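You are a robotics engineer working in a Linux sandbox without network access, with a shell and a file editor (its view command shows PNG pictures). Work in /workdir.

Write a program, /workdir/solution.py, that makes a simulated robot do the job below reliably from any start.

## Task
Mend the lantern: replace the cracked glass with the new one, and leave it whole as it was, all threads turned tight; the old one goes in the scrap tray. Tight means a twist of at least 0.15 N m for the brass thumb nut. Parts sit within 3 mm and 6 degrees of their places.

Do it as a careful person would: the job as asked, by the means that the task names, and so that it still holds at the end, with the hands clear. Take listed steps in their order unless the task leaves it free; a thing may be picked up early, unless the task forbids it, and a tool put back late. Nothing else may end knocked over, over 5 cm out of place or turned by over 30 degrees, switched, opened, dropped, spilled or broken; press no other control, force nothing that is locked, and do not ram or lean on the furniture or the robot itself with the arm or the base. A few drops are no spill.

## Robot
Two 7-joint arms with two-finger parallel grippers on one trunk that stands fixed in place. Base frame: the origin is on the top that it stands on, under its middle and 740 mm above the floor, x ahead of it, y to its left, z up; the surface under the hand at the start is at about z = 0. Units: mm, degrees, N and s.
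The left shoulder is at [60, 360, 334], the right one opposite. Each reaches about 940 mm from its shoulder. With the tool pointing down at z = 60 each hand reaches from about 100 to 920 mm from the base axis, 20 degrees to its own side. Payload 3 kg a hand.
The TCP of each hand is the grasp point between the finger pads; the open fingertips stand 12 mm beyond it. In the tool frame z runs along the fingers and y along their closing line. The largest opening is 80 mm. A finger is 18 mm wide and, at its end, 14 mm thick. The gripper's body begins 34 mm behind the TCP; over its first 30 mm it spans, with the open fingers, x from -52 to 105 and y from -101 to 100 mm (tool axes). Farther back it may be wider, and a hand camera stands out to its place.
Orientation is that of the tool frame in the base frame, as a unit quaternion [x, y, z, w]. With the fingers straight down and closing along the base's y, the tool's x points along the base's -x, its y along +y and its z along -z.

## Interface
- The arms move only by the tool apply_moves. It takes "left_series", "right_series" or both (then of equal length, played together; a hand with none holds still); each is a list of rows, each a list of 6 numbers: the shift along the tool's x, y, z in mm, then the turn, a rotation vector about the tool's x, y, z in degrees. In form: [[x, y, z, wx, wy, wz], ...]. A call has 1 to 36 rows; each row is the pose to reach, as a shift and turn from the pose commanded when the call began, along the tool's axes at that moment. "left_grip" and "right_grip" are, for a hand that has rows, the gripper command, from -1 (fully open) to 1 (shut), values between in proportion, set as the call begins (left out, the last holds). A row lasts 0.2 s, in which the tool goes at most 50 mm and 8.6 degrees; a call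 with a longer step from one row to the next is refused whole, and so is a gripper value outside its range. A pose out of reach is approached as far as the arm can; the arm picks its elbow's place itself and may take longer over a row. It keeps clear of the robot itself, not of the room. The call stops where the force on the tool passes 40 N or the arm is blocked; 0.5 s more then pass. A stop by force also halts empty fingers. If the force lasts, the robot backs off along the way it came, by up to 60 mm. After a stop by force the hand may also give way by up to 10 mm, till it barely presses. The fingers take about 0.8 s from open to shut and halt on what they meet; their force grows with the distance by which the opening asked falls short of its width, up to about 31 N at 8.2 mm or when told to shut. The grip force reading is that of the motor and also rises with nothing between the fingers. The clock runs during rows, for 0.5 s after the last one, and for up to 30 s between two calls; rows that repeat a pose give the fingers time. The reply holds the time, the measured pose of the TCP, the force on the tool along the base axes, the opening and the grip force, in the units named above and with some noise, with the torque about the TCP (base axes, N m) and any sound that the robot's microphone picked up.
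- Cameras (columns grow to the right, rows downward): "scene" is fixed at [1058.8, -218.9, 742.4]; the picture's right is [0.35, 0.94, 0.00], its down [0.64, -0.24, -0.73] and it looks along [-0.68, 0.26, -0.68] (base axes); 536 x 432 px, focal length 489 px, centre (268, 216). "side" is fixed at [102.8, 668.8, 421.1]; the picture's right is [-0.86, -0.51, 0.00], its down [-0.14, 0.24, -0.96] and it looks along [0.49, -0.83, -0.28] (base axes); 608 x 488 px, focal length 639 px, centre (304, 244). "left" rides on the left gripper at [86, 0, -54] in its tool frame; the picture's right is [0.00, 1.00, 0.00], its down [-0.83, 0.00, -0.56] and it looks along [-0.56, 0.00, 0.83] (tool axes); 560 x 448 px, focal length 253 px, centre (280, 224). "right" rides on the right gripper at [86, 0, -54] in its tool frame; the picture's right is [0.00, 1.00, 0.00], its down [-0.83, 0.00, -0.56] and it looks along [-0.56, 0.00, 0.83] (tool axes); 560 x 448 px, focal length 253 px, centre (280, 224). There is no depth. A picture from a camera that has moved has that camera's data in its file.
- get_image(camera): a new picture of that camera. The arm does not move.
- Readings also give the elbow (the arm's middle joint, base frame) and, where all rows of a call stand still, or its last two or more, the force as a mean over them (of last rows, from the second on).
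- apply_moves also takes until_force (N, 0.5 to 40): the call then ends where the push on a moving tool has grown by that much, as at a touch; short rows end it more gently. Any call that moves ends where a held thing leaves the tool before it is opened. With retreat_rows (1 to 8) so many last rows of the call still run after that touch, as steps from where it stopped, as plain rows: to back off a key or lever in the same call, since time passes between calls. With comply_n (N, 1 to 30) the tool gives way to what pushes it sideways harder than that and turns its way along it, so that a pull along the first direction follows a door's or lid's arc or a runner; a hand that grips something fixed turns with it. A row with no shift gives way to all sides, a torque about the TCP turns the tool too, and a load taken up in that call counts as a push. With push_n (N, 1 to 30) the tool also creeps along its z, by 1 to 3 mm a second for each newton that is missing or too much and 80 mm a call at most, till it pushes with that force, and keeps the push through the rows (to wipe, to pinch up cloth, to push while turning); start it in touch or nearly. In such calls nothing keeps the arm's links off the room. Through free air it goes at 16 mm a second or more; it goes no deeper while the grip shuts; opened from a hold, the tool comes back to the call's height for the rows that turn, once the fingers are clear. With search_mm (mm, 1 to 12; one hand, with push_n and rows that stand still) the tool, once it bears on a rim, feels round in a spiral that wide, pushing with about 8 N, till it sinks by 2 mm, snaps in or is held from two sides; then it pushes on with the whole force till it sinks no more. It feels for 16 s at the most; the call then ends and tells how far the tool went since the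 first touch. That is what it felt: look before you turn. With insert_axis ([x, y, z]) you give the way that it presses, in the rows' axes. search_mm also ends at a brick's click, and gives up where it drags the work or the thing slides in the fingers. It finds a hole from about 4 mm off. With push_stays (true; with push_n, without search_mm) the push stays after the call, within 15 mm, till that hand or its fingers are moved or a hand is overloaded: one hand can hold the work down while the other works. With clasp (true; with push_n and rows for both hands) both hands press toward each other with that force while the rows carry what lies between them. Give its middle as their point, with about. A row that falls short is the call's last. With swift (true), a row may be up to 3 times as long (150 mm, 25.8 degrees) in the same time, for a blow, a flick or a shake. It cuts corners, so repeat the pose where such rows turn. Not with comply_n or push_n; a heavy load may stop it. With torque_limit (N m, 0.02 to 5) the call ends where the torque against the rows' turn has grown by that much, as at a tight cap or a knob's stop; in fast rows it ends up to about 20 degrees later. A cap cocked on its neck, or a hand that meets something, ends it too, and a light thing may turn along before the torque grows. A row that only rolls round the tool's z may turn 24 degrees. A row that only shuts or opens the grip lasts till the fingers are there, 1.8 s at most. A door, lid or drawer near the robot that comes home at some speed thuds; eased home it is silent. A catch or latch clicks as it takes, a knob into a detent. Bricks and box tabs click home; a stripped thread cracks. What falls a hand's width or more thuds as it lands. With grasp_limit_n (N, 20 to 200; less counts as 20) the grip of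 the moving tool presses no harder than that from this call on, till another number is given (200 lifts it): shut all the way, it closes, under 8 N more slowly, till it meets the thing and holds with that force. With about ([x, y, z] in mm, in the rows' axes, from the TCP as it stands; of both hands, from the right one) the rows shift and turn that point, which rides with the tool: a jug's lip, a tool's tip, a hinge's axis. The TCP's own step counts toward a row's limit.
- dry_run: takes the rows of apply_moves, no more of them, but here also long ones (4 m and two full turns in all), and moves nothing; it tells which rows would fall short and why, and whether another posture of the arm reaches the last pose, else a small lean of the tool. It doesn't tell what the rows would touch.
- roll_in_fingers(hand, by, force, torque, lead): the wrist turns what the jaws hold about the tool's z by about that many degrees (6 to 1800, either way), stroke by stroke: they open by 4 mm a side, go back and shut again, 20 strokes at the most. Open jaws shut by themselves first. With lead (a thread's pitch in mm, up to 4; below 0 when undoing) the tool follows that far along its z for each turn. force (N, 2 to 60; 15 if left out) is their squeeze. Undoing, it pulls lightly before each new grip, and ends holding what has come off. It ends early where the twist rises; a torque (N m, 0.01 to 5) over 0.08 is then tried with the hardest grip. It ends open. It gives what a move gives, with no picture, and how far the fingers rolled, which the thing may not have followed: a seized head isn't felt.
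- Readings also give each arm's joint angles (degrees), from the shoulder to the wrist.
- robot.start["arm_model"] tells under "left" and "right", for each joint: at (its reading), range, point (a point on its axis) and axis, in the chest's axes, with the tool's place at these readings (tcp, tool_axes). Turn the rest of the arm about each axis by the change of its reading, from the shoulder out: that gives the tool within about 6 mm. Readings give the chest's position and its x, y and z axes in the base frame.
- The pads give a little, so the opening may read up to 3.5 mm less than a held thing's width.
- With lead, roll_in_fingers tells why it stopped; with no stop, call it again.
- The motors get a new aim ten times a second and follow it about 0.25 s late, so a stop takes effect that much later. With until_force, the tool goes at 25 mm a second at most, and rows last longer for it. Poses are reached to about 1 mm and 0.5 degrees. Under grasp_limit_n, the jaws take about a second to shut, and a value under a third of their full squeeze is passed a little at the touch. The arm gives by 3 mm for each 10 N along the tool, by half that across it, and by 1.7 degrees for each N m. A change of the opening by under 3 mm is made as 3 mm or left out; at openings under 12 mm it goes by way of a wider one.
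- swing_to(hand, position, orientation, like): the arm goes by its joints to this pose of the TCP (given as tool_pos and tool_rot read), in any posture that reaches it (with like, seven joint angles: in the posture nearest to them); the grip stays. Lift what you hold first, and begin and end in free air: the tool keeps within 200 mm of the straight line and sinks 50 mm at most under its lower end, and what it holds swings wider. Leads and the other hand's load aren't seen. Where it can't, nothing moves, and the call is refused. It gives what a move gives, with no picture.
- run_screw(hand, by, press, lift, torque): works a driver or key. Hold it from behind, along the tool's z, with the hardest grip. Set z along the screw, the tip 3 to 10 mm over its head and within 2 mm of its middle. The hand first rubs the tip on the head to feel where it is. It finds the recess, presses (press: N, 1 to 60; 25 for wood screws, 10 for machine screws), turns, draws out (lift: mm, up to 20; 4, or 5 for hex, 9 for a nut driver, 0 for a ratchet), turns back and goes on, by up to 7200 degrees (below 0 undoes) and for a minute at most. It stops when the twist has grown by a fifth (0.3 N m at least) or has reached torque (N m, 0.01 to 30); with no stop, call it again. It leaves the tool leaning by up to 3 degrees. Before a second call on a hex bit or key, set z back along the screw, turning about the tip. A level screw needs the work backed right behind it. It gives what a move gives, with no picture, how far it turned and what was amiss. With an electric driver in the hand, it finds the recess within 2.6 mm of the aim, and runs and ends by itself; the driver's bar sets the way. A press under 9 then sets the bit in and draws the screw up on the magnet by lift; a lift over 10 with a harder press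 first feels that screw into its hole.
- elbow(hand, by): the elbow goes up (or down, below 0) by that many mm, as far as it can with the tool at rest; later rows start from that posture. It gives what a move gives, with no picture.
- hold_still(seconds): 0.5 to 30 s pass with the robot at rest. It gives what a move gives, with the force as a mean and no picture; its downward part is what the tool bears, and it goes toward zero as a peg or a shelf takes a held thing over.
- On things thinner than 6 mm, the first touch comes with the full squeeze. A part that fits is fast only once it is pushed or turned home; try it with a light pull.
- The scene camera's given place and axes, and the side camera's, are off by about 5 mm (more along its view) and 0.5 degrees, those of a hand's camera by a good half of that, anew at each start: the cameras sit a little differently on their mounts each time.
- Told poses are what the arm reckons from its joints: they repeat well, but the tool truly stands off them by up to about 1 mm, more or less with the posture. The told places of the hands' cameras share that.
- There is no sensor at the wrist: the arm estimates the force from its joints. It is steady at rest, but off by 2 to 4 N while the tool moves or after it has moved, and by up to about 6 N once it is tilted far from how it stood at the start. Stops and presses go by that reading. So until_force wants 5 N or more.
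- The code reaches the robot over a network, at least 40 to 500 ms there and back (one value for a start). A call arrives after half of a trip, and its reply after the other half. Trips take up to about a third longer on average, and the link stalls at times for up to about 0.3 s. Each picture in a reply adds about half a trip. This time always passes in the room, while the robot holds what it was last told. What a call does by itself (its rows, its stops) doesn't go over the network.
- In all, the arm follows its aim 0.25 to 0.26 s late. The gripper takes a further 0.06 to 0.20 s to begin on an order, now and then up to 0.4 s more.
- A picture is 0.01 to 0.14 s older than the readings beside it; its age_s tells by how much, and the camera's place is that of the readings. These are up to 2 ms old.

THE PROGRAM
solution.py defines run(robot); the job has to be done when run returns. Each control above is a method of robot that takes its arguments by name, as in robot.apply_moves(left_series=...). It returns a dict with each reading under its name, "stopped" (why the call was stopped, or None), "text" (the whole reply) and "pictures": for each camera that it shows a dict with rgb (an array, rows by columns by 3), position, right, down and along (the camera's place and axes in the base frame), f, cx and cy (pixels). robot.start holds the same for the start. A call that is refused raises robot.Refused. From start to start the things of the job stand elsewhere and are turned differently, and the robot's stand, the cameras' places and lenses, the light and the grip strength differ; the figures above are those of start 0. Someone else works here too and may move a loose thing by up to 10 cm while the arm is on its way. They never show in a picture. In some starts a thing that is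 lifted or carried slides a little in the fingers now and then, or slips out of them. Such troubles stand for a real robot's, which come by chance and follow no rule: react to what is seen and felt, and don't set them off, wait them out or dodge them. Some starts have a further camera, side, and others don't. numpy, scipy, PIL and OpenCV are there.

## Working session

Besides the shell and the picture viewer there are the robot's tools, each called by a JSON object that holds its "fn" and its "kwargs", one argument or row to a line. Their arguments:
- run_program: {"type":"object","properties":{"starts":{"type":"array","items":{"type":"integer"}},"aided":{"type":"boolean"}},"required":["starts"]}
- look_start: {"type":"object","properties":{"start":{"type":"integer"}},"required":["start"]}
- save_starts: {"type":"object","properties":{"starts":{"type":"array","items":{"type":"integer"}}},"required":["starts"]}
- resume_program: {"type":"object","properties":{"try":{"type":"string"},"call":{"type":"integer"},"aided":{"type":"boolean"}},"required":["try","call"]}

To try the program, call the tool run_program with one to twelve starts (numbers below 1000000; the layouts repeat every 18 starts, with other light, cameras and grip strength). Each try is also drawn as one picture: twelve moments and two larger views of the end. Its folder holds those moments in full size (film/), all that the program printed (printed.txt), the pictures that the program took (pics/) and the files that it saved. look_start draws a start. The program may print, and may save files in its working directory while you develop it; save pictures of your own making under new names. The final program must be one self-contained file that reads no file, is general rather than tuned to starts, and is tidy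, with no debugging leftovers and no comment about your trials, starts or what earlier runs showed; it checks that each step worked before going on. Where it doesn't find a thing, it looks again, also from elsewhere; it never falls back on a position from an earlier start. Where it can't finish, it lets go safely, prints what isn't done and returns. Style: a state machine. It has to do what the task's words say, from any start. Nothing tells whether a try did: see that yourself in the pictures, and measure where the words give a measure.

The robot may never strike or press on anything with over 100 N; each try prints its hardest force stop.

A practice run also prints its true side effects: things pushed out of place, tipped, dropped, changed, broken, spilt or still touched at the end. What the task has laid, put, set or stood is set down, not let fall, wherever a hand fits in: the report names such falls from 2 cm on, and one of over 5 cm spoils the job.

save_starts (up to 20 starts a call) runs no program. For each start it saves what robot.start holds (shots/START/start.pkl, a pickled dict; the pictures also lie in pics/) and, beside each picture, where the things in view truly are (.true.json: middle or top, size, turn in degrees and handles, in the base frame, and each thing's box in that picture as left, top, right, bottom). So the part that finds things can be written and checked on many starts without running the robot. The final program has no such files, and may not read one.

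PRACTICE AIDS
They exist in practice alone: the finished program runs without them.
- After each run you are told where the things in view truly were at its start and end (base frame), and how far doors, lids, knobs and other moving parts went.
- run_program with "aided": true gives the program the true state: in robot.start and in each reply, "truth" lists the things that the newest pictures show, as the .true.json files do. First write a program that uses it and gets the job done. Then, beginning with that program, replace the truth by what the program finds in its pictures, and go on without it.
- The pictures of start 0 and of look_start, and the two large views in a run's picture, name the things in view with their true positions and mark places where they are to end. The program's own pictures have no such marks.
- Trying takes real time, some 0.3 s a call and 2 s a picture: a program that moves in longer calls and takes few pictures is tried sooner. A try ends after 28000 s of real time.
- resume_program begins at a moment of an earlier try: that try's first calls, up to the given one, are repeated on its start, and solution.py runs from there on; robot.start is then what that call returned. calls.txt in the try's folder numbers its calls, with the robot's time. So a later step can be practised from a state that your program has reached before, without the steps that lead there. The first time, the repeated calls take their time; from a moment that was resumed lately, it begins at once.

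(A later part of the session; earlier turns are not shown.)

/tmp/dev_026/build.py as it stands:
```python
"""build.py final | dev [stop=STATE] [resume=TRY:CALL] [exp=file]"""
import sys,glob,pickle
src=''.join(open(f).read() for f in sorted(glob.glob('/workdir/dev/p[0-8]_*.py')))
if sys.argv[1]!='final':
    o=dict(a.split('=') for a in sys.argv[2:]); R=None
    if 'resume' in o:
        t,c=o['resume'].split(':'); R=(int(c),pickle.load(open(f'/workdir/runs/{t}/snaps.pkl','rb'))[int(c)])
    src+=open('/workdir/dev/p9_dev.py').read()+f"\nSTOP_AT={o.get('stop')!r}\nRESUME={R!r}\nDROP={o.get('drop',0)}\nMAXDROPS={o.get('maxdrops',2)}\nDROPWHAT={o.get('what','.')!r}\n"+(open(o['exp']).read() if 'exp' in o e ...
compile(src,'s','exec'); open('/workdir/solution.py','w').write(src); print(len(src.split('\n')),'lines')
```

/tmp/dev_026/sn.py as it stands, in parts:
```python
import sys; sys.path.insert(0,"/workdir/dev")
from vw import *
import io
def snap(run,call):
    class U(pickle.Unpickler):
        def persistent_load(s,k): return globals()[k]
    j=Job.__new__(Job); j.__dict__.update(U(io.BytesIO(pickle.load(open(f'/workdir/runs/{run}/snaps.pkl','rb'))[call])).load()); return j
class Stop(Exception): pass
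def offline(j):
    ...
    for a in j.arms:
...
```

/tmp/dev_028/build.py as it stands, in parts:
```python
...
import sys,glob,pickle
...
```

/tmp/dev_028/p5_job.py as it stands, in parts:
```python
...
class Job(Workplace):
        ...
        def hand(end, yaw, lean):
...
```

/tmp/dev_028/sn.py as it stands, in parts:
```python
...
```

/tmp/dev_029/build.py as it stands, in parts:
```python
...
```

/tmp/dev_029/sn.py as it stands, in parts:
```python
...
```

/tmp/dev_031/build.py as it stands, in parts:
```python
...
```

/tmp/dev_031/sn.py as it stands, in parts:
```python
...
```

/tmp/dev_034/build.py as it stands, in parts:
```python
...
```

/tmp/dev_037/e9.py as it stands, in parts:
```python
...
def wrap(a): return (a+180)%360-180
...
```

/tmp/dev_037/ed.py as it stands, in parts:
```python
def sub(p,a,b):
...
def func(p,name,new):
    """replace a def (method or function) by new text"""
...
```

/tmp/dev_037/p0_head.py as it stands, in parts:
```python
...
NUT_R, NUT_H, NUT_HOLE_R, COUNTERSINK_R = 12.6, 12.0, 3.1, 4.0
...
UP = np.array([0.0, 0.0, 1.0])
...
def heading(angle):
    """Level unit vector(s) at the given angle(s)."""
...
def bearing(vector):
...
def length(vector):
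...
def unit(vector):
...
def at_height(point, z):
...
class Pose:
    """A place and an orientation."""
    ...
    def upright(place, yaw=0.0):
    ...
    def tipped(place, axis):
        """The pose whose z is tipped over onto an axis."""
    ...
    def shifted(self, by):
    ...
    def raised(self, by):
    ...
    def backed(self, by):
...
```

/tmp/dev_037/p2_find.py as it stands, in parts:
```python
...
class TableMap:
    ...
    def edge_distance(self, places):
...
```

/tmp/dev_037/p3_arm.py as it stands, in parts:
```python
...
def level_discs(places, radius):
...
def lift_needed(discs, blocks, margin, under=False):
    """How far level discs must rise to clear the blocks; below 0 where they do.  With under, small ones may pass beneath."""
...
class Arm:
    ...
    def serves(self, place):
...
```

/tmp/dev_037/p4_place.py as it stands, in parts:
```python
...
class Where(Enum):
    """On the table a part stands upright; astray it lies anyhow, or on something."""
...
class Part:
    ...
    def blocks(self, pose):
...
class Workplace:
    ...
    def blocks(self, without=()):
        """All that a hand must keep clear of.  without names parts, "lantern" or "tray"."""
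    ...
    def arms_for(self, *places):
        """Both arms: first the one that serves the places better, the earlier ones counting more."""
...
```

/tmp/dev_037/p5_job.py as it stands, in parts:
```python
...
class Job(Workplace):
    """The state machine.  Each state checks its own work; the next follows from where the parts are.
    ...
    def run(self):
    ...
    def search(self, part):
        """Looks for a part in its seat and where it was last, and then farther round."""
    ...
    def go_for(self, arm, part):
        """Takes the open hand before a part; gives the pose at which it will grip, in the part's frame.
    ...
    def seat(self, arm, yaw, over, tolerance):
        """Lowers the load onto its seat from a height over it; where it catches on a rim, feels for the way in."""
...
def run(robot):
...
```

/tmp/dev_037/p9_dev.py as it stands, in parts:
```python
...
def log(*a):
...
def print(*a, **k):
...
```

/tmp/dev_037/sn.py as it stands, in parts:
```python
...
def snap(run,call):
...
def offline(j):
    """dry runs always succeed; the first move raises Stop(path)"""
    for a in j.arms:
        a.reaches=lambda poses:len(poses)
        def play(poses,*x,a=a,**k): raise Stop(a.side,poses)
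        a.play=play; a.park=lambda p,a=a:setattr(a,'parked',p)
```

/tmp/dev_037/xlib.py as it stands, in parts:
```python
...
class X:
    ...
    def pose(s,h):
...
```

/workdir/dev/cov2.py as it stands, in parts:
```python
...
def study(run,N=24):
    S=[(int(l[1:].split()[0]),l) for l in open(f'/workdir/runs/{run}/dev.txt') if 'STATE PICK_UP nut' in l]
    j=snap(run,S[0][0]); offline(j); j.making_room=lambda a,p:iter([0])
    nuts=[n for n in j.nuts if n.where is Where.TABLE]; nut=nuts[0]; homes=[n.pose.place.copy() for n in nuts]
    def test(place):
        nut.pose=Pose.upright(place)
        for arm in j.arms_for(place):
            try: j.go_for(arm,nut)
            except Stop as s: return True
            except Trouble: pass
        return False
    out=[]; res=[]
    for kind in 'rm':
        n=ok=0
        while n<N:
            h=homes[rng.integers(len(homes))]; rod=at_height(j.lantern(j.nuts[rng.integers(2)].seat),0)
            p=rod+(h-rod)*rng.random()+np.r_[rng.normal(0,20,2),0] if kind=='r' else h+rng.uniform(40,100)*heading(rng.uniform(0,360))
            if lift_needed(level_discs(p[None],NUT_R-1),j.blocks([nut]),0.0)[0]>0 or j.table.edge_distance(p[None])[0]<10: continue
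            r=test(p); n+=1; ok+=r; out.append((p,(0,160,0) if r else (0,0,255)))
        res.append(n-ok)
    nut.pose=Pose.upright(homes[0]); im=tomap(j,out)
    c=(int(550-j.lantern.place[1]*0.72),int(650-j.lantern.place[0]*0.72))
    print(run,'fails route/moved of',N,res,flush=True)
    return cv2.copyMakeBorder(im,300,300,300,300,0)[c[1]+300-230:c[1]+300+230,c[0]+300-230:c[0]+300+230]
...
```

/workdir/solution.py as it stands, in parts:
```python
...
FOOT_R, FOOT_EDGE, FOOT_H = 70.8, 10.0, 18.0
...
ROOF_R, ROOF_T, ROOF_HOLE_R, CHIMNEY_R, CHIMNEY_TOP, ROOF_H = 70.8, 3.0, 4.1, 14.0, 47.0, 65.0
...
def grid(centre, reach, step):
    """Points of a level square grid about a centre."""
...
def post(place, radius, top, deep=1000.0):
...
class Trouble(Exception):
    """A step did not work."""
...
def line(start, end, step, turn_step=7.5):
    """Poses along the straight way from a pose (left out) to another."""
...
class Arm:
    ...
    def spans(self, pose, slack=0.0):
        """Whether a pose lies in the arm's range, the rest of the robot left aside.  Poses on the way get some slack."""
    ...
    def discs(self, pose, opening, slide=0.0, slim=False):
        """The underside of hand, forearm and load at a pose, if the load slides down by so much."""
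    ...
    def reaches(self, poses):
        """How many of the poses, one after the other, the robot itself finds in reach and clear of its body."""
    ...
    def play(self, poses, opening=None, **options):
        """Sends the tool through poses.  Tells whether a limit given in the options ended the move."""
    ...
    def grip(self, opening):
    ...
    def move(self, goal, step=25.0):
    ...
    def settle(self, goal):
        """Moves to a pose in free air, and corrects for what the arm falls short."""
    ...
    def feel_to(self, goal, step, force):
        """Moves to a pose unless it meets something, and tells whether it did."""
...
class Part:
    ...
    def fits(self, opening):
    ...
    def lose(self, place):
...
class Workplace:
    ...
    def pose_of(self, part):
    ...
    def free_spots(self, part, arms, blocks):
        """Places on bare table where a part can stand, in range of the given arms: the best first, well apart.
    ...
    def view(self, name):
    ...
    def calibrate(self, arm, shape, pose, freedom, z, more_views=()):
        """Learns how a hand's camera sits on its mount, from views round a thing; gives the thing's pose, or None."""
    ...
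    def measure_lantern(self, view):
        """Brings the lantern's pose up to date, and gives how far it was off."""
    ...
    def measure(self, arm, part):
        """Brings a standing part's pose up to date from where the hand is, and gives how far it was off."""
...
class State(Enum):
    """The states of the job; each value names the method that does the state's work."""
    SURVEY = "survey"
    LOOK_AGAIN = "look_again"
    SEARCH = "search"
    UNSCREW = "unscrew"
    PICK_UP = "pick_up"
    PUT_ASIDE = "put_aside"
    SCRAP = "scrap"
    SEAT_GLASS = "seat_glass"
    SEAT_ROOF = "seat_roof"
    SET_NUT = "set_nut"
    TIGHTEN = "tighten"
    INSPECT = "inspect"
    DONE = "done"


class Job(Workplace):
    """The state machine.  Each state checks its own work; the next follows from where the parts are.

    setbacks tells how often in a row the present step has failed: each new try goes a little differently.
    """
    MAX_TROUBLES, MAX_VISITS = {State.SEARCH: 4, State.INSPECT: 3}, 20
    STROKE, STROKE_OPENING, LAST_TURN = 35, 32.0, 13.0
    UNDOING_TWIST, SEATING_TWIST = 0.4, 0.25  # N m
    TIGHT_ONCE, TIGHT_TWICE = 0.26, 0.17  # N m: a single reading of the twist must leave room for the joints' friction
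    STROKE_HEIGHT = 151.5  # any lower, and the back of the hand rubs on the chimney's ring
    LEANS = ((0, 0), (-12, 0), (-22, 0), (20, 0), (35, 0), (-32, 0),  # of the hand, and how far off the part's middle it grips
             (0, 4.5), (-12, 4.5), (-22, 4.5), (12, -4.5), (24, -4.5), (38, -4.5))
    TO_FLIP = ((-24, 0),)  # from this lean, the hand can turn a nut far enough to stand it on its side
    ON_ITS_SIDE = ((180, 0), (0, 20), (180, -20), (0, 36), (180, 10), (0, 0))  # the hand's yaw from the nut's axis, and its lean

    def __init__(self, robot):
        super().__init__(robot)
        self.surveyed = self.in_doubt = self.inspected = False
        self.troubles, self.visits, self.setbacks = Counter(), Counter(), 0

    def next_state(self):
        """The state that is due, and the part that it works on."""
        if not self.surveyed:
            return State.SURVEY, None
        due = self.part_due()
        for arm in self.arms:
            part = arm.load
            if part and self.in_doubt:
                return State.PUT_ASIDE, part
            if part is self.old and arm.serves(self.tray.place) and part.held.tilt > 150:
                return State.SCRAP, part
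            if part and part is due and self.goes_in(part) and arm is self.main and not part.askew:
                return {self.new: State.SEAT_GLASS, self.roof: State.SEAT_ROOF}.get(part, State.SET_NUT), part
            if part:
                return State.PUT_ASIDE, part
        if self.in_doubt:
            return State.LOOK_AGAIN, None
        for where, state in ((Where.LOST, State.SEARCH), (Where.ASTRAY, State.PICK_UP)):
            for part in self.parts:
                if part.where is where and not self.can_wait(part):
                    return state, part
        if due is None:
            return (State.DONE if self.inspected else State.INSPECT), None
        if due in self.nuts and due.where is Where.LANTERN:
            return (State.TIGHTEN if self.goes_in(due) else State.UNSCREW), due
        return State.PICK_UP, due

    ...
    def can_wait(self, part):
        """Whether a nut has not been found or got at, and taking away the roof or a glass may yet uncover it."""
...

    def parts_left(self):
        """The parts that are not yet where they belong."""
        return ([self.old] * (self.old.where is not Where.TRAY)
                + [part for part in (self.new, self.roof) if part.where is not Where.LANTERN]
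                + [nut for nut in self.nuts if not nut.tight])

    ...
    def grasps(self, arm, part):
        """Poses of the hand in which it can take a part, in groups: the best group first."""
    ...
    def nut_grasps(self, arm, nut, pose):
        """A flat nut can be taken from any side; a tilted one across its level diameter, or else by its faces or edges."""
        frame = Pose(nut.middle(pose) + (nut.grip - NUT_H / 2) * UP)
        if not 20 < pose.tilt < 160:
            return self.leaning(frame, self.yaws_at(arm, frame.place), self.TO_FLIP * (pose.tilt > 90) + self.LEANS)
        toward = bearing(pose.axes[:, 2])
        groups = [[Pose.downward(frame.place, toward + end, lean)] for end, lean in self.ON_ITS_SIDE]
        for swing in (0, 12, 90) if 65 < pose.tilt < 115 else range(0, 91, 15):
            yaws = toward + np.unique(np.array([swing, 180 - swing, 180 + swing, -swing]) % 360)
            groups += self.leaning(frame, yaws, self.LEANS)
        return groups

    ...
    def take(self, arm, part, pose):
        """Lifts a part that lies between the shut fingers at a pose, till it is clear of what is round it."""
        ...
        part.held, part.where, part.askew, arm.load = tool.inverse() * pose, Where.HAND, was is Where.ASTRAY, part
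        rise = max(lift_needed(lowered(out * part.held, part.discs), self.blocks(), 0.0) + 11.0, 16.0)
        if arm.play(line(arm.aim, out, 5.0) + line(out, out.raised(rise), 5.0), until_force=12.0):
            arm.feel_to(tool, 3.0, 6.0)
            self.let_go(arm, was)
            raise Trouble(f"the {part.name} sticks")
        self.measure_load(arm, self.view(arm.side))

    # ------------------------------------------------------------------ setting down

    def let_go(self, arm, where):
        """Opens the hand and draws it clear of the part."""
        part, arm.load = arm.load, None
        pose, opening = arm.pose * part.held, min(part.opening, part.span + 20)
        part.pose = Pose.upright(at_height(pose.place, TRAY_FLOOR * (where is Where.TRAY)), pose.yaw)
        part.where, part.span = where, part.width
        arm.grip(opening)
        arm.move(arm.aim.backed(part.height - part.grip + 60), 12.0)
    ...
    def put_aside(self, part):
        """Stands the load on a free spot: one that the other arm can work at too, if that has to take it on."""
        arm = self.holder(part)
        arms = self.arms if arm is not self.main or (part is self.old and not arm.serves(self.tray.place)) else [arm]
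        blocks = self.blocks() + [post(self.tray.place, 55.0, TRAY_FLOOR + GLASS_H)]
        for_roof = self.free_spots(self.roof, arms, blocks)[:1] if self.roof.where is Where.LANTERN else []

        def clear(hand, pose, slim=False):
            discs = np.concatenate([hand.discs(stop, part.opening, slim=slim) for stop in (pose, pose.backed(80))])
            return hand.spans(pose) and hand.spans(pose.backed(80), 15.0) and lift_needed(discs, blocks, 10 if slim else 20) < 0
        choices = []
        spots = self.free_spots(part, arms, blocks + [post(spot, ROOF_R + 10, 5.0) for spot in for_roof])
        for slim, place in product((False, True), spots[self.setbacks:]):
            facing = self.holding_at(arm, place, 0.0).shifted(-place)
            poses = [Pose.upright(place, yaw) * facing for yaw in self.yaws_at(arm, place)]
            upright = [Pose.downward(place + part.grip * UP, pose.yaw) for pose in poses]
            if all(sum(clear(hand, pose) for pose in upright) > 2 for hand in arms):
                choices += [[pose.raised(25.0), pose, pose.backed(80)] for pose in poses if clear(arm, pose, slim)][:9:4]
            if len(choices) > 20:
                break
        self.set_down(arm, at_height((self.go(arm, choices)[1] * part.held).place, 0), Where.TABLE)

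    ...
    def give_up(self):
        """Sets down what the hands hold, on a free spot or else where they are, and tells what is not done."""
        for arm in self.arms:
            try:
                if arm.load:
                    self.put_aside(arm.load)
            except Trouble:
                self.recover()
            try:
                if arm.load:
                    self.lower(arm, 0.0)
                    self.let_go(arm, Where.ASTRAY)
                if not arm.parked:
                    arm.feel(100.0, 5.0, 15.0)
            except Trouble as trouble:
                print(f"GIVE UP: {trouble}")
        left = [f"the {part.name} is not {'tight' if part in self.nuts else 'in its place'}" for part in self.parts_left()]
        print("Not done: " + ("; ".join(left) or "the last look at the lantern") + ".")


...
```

```bash
cd /workdir; cat dev/vw.py | head -30; cat dev/mp.py | head -30; nproc; grep -h "noted nut" runs/0[23]*/dev.txt | wc -l; python3 - <<'E'
import glob,re,numpy as np
rows=[]
for f in sorted(glob.glob('/workdir/runs/0[23]*/dev.txt')):
    lan=None; lost=False
    for l in open(f):
        m=re.search(r'fit LANTERN \[.*?\] \[ *(\S+) +(\S+) .* ok',l)
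        if m: lan=np.array([float(m[1]),float(m[2])])
        if 'the nut left the fingers' in l: lost=True
        m=re.search(r'noted nut (\w+) \[ *(\S+) +(\S+) +([-\d.]+) *\] tilt (\d+)',l)
        if m and lost:
            lost=False; p=np.array([float(m[2]),float(m[3])]); rows.append((round(np.linalg.norm(p-lan)),round(float(m[4])),int(m[5])))
print(len(rows),sorted(rows))
E
```

```text
import sys,pickle,glob; sys.path.insert(0,'/workdir/dev')
from mont import *
exec(''.join(open(f).read() for f in sorted(glob.glob('/workdir/dev/p[0-8]_*.py'))))
np.set_printoptions(precision=1,suppress=True,linewidth=200)
def views(run): return pickle.load(open(f'/workdir/runs/{run}/views.pkl','rb'))
def mkv(d):
    cam=Camera(); cam.mount=d['mount']; cam.wood=d['wood']; cam.calibrated=bool(np.any(d['mount']))
    a=d['told'][1]; pic=dict(rgb=cv2.imdecode(d['jpg'],1),right=a[:,0],down=a[:,1],along=a[:,2],position=d['told'][0],f=d['f'],cx=d['c'][0]+.5,cy=d['c'][1]+.5)
    v=View(pic,cam,d['limbs'],d['tool'] and Pose(*d['tool']),d['opening'],d.get('load',())); v.d=d; return v
def tr(d,name): return [x for x in d['truth'] or [] if x['name']==name]
def draw(v,shape=None,pose=None,k=2,reach=2.0,box=None):
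    im=cv2.resize((v.rgb*(0.6+0.4*v.map('open')[...,None])).astype('u1'),None,fx=k,fy=k,interpolation=cv2.INTER_CUBIC)
    if shape:
        e=find_edges(v,shape,pose,None,reach)
        if e:
            P=v.project(pose(e[0])); ok=e[3]&(abs(((P-e[1])*e[2]).sum(-1))<e[4])
            for p,q,o,f in zip(P,e[1],ok,e[3]):
                cv2.circle(im,tuple(((p+.5)*k).astype(int)),1,(0,255,0) if o else (255,0,0) if f else (0,0,255),-1)
    return im if box is None else im[box[1]*k:box[3]*k,box[0]*k:box[2]*k]
"""top-down map of a snapshot"""
from sn import *
def tomap(j,extra=(),k=0.8,paths=()):
    im=np.full((800,1100,3),255,'u1')
    P=lambda p:(int(550-p[1]*k*0.9),int(650-p[0]*k*0.9)); s=k*0.9
    pl=np.c_[np.argwhere(j.table.wood)*5+j.table.corner][::3]
    for p in pl: cv2.circle(im,P(p),2,(240,225,190),-1)
    for b in j.blocks():
        pts=[b.pose([sx*b.half_x,sy*b.half_y,0])+b.radius*heading(a+b.pose.yaw) for (sx,sy,a0) in ((1,1,0),(-1,1,90),(-1,-1,180),(1,-1,270)) for a in a0+np.arange(0,91,15)]
        cv2.polylines(im,[np.array([P(p) for p in pts])],True,(0,0,0),1)
    for a in j.arms: cv2.circle(im,P(a.aim.place),5,(255,0,0),-1); cv2.line(im,P(a.shoulder),P(a.aim.place),(255,0,0),1); cv2.line(im,P(a.aim.place),P(a.aim([86,0,0])),(0,150,0),2)
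    for p,c in extra: cv2.circle(im,P(p),2,c,-1)
    return im
2
285
113 [(43, 152, 88), (44, 145, 100), (46, 144, 99), (48, 137, 0), (49, 137, 0), (50, 141, 87), (51, 146, 75), (52, 137, 13), (52, 144, 42), (53, 139, 69), (53, 139, 79), (54, 139, 83), (55, 142, 0), (55, 143, 0), (55, 143, 0), (55, 143, 0), (55, 143, 0), (55, 143, 69), (55, 143, 88), (56, 142, 0), (56, 143, 0), (56, 143, 0), (56, 143, 0), (56, 143, 0), (56, 143, 0), (56, 143, 0), (56, 143, 0), (56, 143, 0), (56, 143, 0), (56, 143, 0), (56, 143, 0), (56, 143, 0), (56, 143, 0), (56, 143, 0), (56, 143, 0), (56, 143, 0), (56, 143, 0), (56, 143, 0), (56, 143, 0), (56, 143, 0), (56, 143, 0), (56, 143, 0), (56, 143, 0), (56, 143, 0), (56, 143, 0), (56, 143, 0), (56, 144, 0), (57, 137, 0), (57, 143, 0), (57, 143, 0), (58, 143, 104), (60, 137, 180), (60, 143, 34), (68, 147, 107), (90, 13, 88), (106, 8, 171), (109, 13, 95), (113, 6, 0), (118, 14, 70), (123, 6, 180), (127, 6, 0), (128, 6, 0), (134, 6, 0), (135, 6, 0), (137, 6, 0), (138, 13, 81), (144, 6, 0), (153, 6, 0), (156, 13, 86), (163, 6, 0), (164, 6, 0), (165, 6, 0), (175, 6, 0), (179, 6, 0), (180, 6, 0), (182, 6, 0), (182, 6, 0), (183, 6, 0), (183, 13, 87), (185, 6, 0), (185, 6, 180), (189, 6, 0), (194, 6, 0), (195, 6, 0), (197, 6, 0), (197, 6, 0), (199, 6, 0), (201, 13, 88), (202, 6, 0), (203, 6, 0), (203, 6, 0), (205, 6, 0), (209, 6, 0), (218, 6, 0), (224, 14, 80), (234, 6, 0), (239, 6, 180), (241, 6, 180), (248, 6, 0), (249, 6, 0), (251, 6, 0), (256, 14, 0), (259, 6, 0), (287, 6, 0), (290, 6, 0), (318, 6, 0), (329, 13, 85), (332, 6, 180), (361, 6, 0), (408, 6, 0), (425, 13, 94), (440, 6, 0), (467, 6, 0)]
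```

```bash
cd /workdir; cat > dev/cov3.py <<'E'
"""coverage for a nut on the table close to the lantern: as it is / tray away / lantern shifted"""
from mp import *
import time
rng=np.random.default_rng(0)
def study(run,N=16):
    S=[(int(l[1:].split()[0]),l) for l in open(f'/workdir/runs/{run}/dev.txt') if 'STATE PICK_UP cracked' in l]
    j=snap(run,S[0][0]); offline(j); j.making_room=lambda a,p:iter([0])
    nut=j.nuts[0]; nut.where=Where.ASTRAY; tray,lan=j.tray,j.lantern
    def test():
        for arm in j.arms_for(nut.pose.place):
            if not arm.serves(nut.pose.place) and arm is not j.main: continue
            try: j.go_for(arm,nut)
            except Stop as s: return True
            except Trouble: pass
        return False
    out=[]; n=0; res=[]
    while n<N:
        j.tray,j.lantern=tray,lan
        side=rng.random()<0.45; d=rng.uniform(80,140); a=rng.uniform(0,360); p=lan.place+d*heading(a)
        if lift_needed(level_discs(p[None],NUT_R-2),j.blocks([nut]),-2.0)[0]>0 or j.table.edge_distance(p[None])[0]<10: continue
        nut.pose=Pose.tipped(p+12*UP,heading(rng.uniform(0,360))).backed(6) if side else Pose.upright(p)
        n+=1
        if test(): continue
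        away=unit(at_height(tray.place-p,0)); j.tray=tray.shifted(40*away); t=test()
        j.tray=tray; j.lantern=lan.shifted(-35*heading(a)); l=test()
        j.tray=tray.shifted(40*away); b=t or l or test()
        res.append(f"{'side' if side else 'flat'} d{d:.0f} a{wrap(a-bearing(tray.place-lan.place)):.0f} {'T'*t}{'L'*l}{'B'*(b and not(t or l))}{'-'*(not b)}")
    print(run,f'tray at {length(tray.place-lan.place):.0f}',len(res),'of',N,res,flush=True)
for r in sys.argv[1:]: study(r)
E
cd dev; export OMP_NUM_THREADS=1; (timeout 3000 python3 cov3.py 035_start253 034_start246 034_start247 034_start248 034_start249 035_start403 > /tmp/cov3a.txt 2>&1 &) ; (timeout 3000 python3 cov3.py 034_start250 034_start251 034_start252 034_start254 034_start255 034_start257 > /tmp/cov3b.txt 2>&1 &); sleep 420; cat /tmp/cov3a.txt /tmp/cov3b.txt
```

```text
Traceback (most recent call last):
  File "/workdir/dev/cov3.py", line 29, in <module>
    for r in sys.argv[1:]: study(r)
                           ~~~~~^^^
  File "/workdir/dev/cov3.py", line 23, in study
    if test(): continue
       ~~~~^^
  File "/workdir/dev/cov3.py", line 12, in test
    try: j.go_for(arm,nut)
         ~~~~~~~~^^^^^^^^^
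  File "<string>", line 1710, in go_for
  File "<string>", line 1157, in go
  File "<string>", line 1145, in try_go
  File "<string>", line 995, in raise_elbow
  File "<string>", line 991, in elbow_sway
  File "<string>", line 788, in reading
TypeError: 'NoneType' object is not subscriptable
Traceback (most recent call last):
  File "/workdir/dev/cov3.py", line 29, in <module>
    for r in sys.argv[1:]: study(r)
                           ~~~~~^^^
  File "/workdir/dev/cov3.py", line 23, in study
    if test(): continue
       ~~~~^^
  File "/workdir/dev/cov3.py", line 12, in test
    try: j.go_for(arm,nut)
         ~~~~~~~~^^^^^^^^^
  File "<string>", line 1710, in go_for
  File "<string>", line 1157, in go
  File "<string>", line 1145, in try_go
  File "<string>", line 995, in raise_elbow
  File "<string>", line 991, in elbow_sway
  File "<string>", line 788, in reading
TypeError: 'NoneType' object is not subscriptable
```

```bash
cd /workdir/dev; sed -i 's/        a.reaches=lambda poses:len(poses)/        a.reaches=lambda poses:len(poses); a.raise_elbow=lambda:None/' sn.py; export OMP_NUM_THREADS=1; timeout 560 python3 cov3.py 035_start253 034_start246 034_start247 034_start248 034_start249 035_start403 > /tmp/cov3a.txt 2>&1 & timeout 560 python3 cov3.py 034_start250 034_start251 034_start252 034_start254 034_start255 034_start257 > /tmp/cov3b.txt 2>&1; wait; tail -n 8 /tmp/cov3a.txt /tmp/cov3b.txt
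```

```text
==> /tmp/cov3a.txt <==
035_start253 tray at 190 5 of 16 ['side d123 a-107 L', 'side d114 a179 -', 'side d103 a24 T', 'flat d85 a3 L', 'flat d94 a19 TL']
034_start246 tray at 213 11 of 16 ['side d120 a84 L', 'side d86 a-122 L', 'flat d123 a-13 TL', 'side d124 a-14 T', 'flat d89 a2 L', 'side d128 a-16 T', 'side d123 a18 T', 'flat d84 a136 L', 'side d138 a-146 -', 'side d133 a93 -', 'side d115 a-149 L']
034_start247 tray at 235 4 of 16 ['flat d97 a-163 L', 'side d113 a-97 L', 'flat d84 a-174 -', 'side d91 a6 L']
034_start248 tray at 245 11 of 16 ['side d112 a-157 L', 'side d91 a-103 -', 'side d110 a-77 L', 'side d84 a-84 L', 'side d132 a-175 -', 'side d84 a-32 L', 'flat d90 a-103 -', 'flat d86 a-137 L', 'side d128 a-169 L', 'side d138 a-57 L', 'flat d84 a-45 L']
034_start249 tray at 248 3 of 16 ['side d128 a128 L', 'flat d86 a-172 L', 'side d109 a-159 L']
035_start403 tray at 212 10 of 16 ['side d91 a-112 L', 'flat d100 a0 -', 'flat d102 a56 L', 'flat d92 a122 -', 'flat d93 a138 -', 'flat d84 a26 -', 'flat d89 a150 L', 'flat d88 a50 L', 'flat d134 a60 -', 'side d129 a148 -']

==> /tmp/cov3b.txt <==
034_start250 tray at 218 7 of 16 ['flat d82 a-52 L', 'side d132 a-119 -', 'side d123 a-125 L', 'side d114 a162 -', 'side d103 a6 TL', 'flat d85 a-15 L', 'flat d94 a1 L']
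034_start251 tray at 230 9 of 16 ['side d86 a-92 -', 'side d137 a-138 -', 'flat d125 a-139 -', 'flat d123 a17 TL', 'flat d129 a-146 -', 'side d128 a14 T', 'flat d84 a166 L', 'side d95 a1 L', 'side d97 a-107 -']
034_start252 tray at 256 6 of 16 ['side d129 a-108 -', 'side d113 a-120 L', 'flat d84 a164 L', 'side d96 a-23 TL', 'side d91 a-17 TL', 'side d112 a-145 L']
034_start254 tray at 218 10 of 16 ['side d91 a-84 -', 'side d110 a-58 L', 'side d84 a-64 L', 'side d84 a-13 L', 'flat d90 a-83 -', 'flat d86 a-117 L', 'side d128 a-150 L', 'side d138 a-37 L', 'flat d84 a-25 L', 'side d123 a-42 -']
034_start255 tray at 267 3 of 16 ['side d128 a114 L', 'flat d86 a174 L', 'flat d87 a9 TL']
034_start257 tray at 191 6 of 16 ['side d90 a6 L', 'flat d84 a137 L', 'flat d88 a161 -', 'side d129 a-101 -', 'side d94 a-42 TL', 'flat d85 a175 -']
```

```bash
cd /workdir; python3 - <<'E'
import sys; sys.path.insert(0,'dev')
from ed import *
sub('5','''    TIGHTEN = "tighten"
''','''    TIGHTEN = "tighten"
    MAKE_ROOM = "make_room"
    PUT_BACK = "put_back"
''')
sub('5','''    setbacks tells how often in a row the present step has failed: each new try goes a little differently.
''','''    setbacks tells how often in a row the present step has failed: each new try goes a little differently.
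    home is the lantern's own place for as long as it stands slid aside.
''')
sub('5','''        self.troubles, self.visits, self.setbacks = Counter(), Counter(), 0
''','''        self.troubles, self.visits, self.setbacks, self.home = Counter(), Counter(), 0, None
''')
sub('5','''            if part and self.in_doubt:
''','''            if part and (self.in_doubt or self.put_back_due(due)):
''')
sub('5','''        for where, state in ((Where.LOST, State.SEARCH), (Where.ASTRAY, State.PICK_UP)):
            for part in self.parts:
                if part.where is where and not self.can_wait(part):
                    return state, part
''','''        for nut in filter(self.hemmed_in, self.nuts):
            return State.MAKE_ROOM, nut
        for where, state in ((Where.LOST, State.SEARCH), (Where.ASTRAY, State.PICK_UP)):
            for part in self.parts:
                if part.where is where and not self.can_wait(part):
                    return state, part
        if self.put_back_due(due):
            return State.PUT_BACK, None
''')
sub('5','''    def parts_left(self):
''','''    def lies_by(self, nut, place):
        """Whether a nut lies on the table so near a place that the lantern there may be in the hand's way."""
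        middle = nut.where in (Where.TABLE, Where.ASTRAY) and nut.middle(nut.pose)
        return middle is not False and middle[2] < FOOT_H and length(middle - place) < self.ELBOW_ROOM

    def hemmed_in(self, nut):
        """Whether the hand has not got at a nut, and sliding the lantern aside may help."""
        return (self.troubles[State.PICK_UP, nut] >= 2 and self.visits[State.MAKE_ROOM, nut] < 3
                and self.roof.where is Where.LANTERN and self.lies_by(nut, self.lantern.place))

    def put_back_due(self, due):
        """Whether the lantern stands aside, and the nuts are out of its way.  If it will not go back now, it does so last."""
        return (self.home is not None and self.roof.where is Where.LANTERN
                and not any(self.lies_by(nut, self.home) for nut in self.nuts)
                and (due is None or self.troubles[State.PUT_BACK, None] < 3))

    def parts_left(self):
''')
func('5','lies_by','''
    def lies_by(self, nut, place):
        """Whether a nut lies on the table so near a place that the lantern there may be in the hand's way."""
        return (nut.where in (Where.TABLE, Where.ASTRAY) and nut.middle(nut.pose)[2] < FOOT_H
                and length(nut.middle(nut.pose) - place) < self.HAND_ROOM)
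''')
sub('5','''    STROKE, STROKE_OPENING, LAST_TURN =''','''    HAND_ROOM = 170.0  # from the lantern's middle
    STROKE, STROKE_OPENING, LAST_TURN =''')
sub('5','''        for swing in (0, 12, 90) if 65 < pose.tilt < 115 else range(0, 91, 15):
''','''        for swing in (0, 12, 90, 76, 26, 60, 43) if 65 < pose.tilt < 115 else range(0, 91, 15):
''')
func('5','pick_up','''
    def close_on(self, arm, part):
        """Goes to a part, sees that it is still there, and shuts the fingers on it."""
        standing = part.where is not Where.ASTRAY
        for _ in range(3):
            grasp = self.go_for(arm, part)
            if not standing or self.measure(arm, part) < 6.0:
                break
        else:
            raise Trouble(f"the {part.name} does not stay put")
        pose = self.pose_of(part) * grasp
        arm.settle(pose.backed(length(arm.aim.place - pose.place)))
        if arm.feel_to(pose, 5.0, 7.0):
            arm.move(pose.backed(75.0), 10.0)
            raise Trouble(f"the hand met something on its way to the {part.name}")
        if standing and self.measure(arm, part) > 4.0:
            raise Trouble(f"the {part.name} has moved")
        arm.settle(self.pose_of(part) * grasp)
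        arm.grip(0.0)

    def pick_up(self, part):
        goal = self.tray if part is self.old else self.lantern
        arms = self.arms_for(self.pose_of(part).place, goal.place)
        change = self.setbacks % 3 == 2 and arms[1].serves(self.pose_of(part).place)
        arm = self.main if part.where is Where.LANTERN else arms[int(change)]
        if not arm.camera.calibrated and part.where is Where.TABLE:
            self.calibrate(arm, part.shape, part.pose, (2, 2, 0, 0, 0, 0), part.height + 110)
        self.close_on(arm, part)
        self.take(arm, part, self.pose_of(part))
''')
sub('5','''        spots = self.free_spots(part, arms, blocks + [post(spot, ROOF_R + 10, 5.0) for spot in for_roof])
''','''        kept_free = [post(spot, ROOF_R + 10, 5.0) for spot in for_roof]
        kept_free += [] if self.home is None else [post(self.home, self.HAND_ROOM - 15, 5.0)]
        spots = self.free_spots(part, arms, blocks + kept_free)
''')
sub('5','''    # ------------------------------------------------------------------ setting down
''','''    # ------------------------------------------------------------------ sliding the lantern

    def can_slide(self, goal, hand):
        """Whether the lantern, and a hand that holds it at a pose, have a free way to a place."""
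        arm, blocks, shifts = self.main, self.blocks(["lantern"]), np.linspace(0, goal - self.lantern.place, 7)[2:]
        way = [hand.shifted(shift) for shift in shifts]
        return (self.table.edge_distance(goal[None])[0] > FOOT_R + 15
                and (lift_needed(level_discs(self.lantern.place + shifts, FOOT_R), blocks, 1.0) < 0).all()
                and all(arm.spans(pose) and lift_needed(arm.discs(pose, arm.WIDE), blocks, 8.0) < 0 for pose in way))

    def slide_lantern(self, goals):
        """Holds the lantern by its chimney, and slides it to the first of some places that it can get to."""
        arm = self.main
        self.close_on(arm, self.roof)
        if not self.roof.fits(arm.opening):
            raise Trouble("the fingers missed the chimney")
        start = arm.aim
        for goal in goals:
            way = line(start, start.shifted(goal - self.lantern.place), 4.0)
            if self.can_slide(goal, start) and arm.reaches(way) == len(way):
                break
        else:
            raise Trouble("the lantern has no free way")
        arm.play(way, until_force=20.0)
        self.lantern = self.lantern.shifted(at_height(arm.pose.place - start.place, 0))
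        arm.grip(self.roof.opening)
        arm.move(arm.aim.backed(ROOF_H + 20), 12.0)
        self.measure_lantern(self.view(arm.side))
        if length(self.lantern.place - goal) > 12.0:
            raise Trouble("the lantern does not slide")

    def make_room(self, nut):
        """Slides the lantern away from a nut, by as little as gives the hand its room."""
        place, middle = self.lantern.place, nut.middle(nut.pose)
        self.home = place if self.home is None else self.home
        goals = [goal for goal in grid(place, 120.0, 12.0)
                 if length(goal - place) < 125 and length(goal - middle) > length(place - middle) + 20]
        goals.sort(key=lambda goal: length(goal - place) / 4 - min(length(goal - middle), self.HAND_ROOM + 10))
        self.slide_lantern(goals)
        self.troubles[State.PICK_UP, nut] = 0
        nut.lose(middle)

    def put_back(self, _):
        if length(self.lantern.place - self.home) > 12.0:
            self.slide_lantern([self.home])
        self.home = None

    # ------------------------------------------------------------------ setting down
''')
sub('5','''        print("Not done: "''','''        left += ["the lantern stands aside"] * (self.home is not None)
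        print("Not done: "''')
E
python3 dev/build.py final; python3 dev/lint.py; cp /tmp/final_036.py solution.py
cat > dev/cov4.py <<'E'
"""coverage for a nut on the table close to the lantern, roof on: as it is / after make_room"""
from mp import *
rng=np.random.default_rng(0)
def study(run,N=16):
    S=[(int(l[1:].split()[0]),l) for l in open(f'/workdir/runs/{run}/dev.txt') if 'STATE PICK_UP roof' in l]
    j=snap(run,S[0][0]); offline(j); j.making_room=lambda a,p:iter([0]); j.home=None
    nut=j.nuts[0]; lan=j.lantern
    def test():
        for arm in j.arms_for(nut.pose.place):
            if not arm.serves(nut.pose.place) and arm is not j.main: continue
            try: j.go_for(arm,nut)
            except Stop as s: return True
            except Trouble: pass
        return False
    hands=[h for h in j.grasps(j.main,j.roof)[0] if j.main.spans(h)]
    def slide(goals):
        for g in goals:
            if j.can_slide(g,hands[0]): j.lantern=j.lantern.shifted(g-j.lantern.place); return
    j.slide_lantern=slide
    n=0; res=[]; fixed=[]
    while n<N:
        j.lantern=lan; nut.where=Where.ASTRAY
        side=rng.random()<0.45; d=rng.uniform(80,140); a=rng.uniform(0,360); p=lan.place+d*heading(a)
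        if lift_needed(level_discs(p[None],NUT_R-2),[b for b in j.blocks([nut]) if b.deep>100 or b.front<50],-2.0)[0]>0 or j.table.edge_distance(p[None])[0]<10: continue
        pose=nut.pose=Pose.tipped(p+12*UP,heading(rng.uniform(0,360))).backed(6) if side else Pose.upright(p)
        n+=1
        if test(): continue
        j.make_room(nut); nut.where,nut.pose=Where.ASTRAY,pose; m=round(length(j.lantern.place-lan.place))
        if test(): fixed.append(m)
        else: res.append(f"{'side' if side else 'flat'} d{d:.0f} a{wrap(a-bearing(j.tray.place-lan.place)):.0f} moved{m} to d{length(j.lantern.place-p):.0f}")
    print(run,'fixed',fixed,'left',res,flush=True)
for r in sys.argv[1:]: study(r)
E
cd dev; export OMP_NUM_THREADS=1; timeout 560 python3 cov4.py 035_start253 034_start246 034_start247 034_start248 034_start249 035_start403 > /tmp/cov3a.txt 2>&1 & timeout 560 python3 cov4.py 034_start250 034_start251 034_start252 034_start254 034_start255 034_start257 > /tmp/cov3b.txt 2>&1; wait; tail -n 8 /tmp/cov3a.txt /tmp/cov3b.txt
```

```text
2214 lines
unknown attrs ['support']
unused attrs []
long lines []
==> /tmp/cov3a.txt <==
035_start253 fixed [60, 99, 49, 121, 43, 80, 77, 97, 87] left []
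034_start246 fixed [60, 94, 60, 60, 91, 54, 76, 97] left ['side d123 a18 moved60 to d183']
034_start247 fixed [43, 65, 87, 68, 76, 109, 87, 99] left []
034_start248 fixed [91, 72, 103, 103, 103, 91, 97, 54] left []
034_start249 fixed [102, 77, 72, 76, 87, 97] left ['flat d116 a-77 moved65 to d180', 'side d128 a128 moved49 to d177']
035_start403 fixed [54, 103, 76, 103, 80, 103, 85, 96, 97] left ['flat d140 a64 moved43 to d183', 'flat d100 a1 moved80 to d180', 'flat d92 a122 moved96 to d188']

==> /tmp/cov3b.txt <==
034_start250 fixed [60, 99, 49, 96, 60, 49, 109, 109] left ['side d114 a162 moved65 to d179']
034_start251 fixed [94, 76, 99, 91, 99, 85] left ['side d137 a-138 moved48 to d185', 'flat d125 a-139 moved68 to d181', 'flat d129 a-145 moved48 to d177']
034_start252 fixed [51, 68, 77, 97, 91, 61, 48, 72] left []
034_start254 fixed [91, 65, 72, 97, 48, 97, 91, 60, 97, 54, 43, 97, 77] left []
034_start255 fixed [54, 94, 94, 99] left []
034_start257 fixed [80, 97, 108, 91, 108, 87, 60, 80, 91, 51] left ['flat d88 a161 moved121 to d169']
```

```bash
cd /workdir; cat > dev/x8.py <<'E'

def experiment(j):
    """drops a nut beside the lantern, once on the way out and once on the way in; forces MAKE_ROOM"""
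    rng = j.robot.rng; take, seat = Job.take, Job.seat; st = dict(out=int(rng.random() < 0.7), back=int(rng.random() < 0.4))
    def drop(self, arm, part):
        a = bearing(arm.aim.place - self.lantern.place)
        for _ in range(20):
            goal = Pose(at_height(self.lantern.place + rng.uniform(86, 96) * heading(a + rng.uniform(-50, 50)), 175.0), arm.aim.axes)
            if arm.spans(goal) and lift_needed(arm.discs(goal, 40.0), self.blocks(['lantern']), 8.0) < 0: break
        else: return
        arm.move(Pose(at_height(arm.aim.place, 215.0), arm.aim.axes)); arm.move(goal.raised(40.0))
        arm.move(goal.raised(max(lift_needed(arm.discs(goal, 40.0), self.blocks(), 4.0), 0)))
        arm.load = None; arm.grip(32.0); arm.play([arm.aim] * 3); part.lose(arm.pose.place); self.troubles[State.PICK_UP, part] = 2
        log('PRINT INJECTED DROP beside', goal.place); raise Trouble('the nut left the fingers')
    def t(self, arm, part, pose):
        was = part.where
        take(self, arm, part, pose)
        if part in self.nuts and was is Where.LANTERN:
            st['out'] -= 1
            if st['out'] == -1: drop(self, arm, part)
    def s(self, arm, *a):
        if arm.load in self.nuts:
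            st['back'] -= 1
            if st['back'] == -1: drop(self, arm, arm.load)
        seat(self, arm, *a)
    Job.take, Job.seat = t, s
    j.run()
E
python3 dev/build.py dev exp=dev/x8.py
```

```text
2373 lines
```

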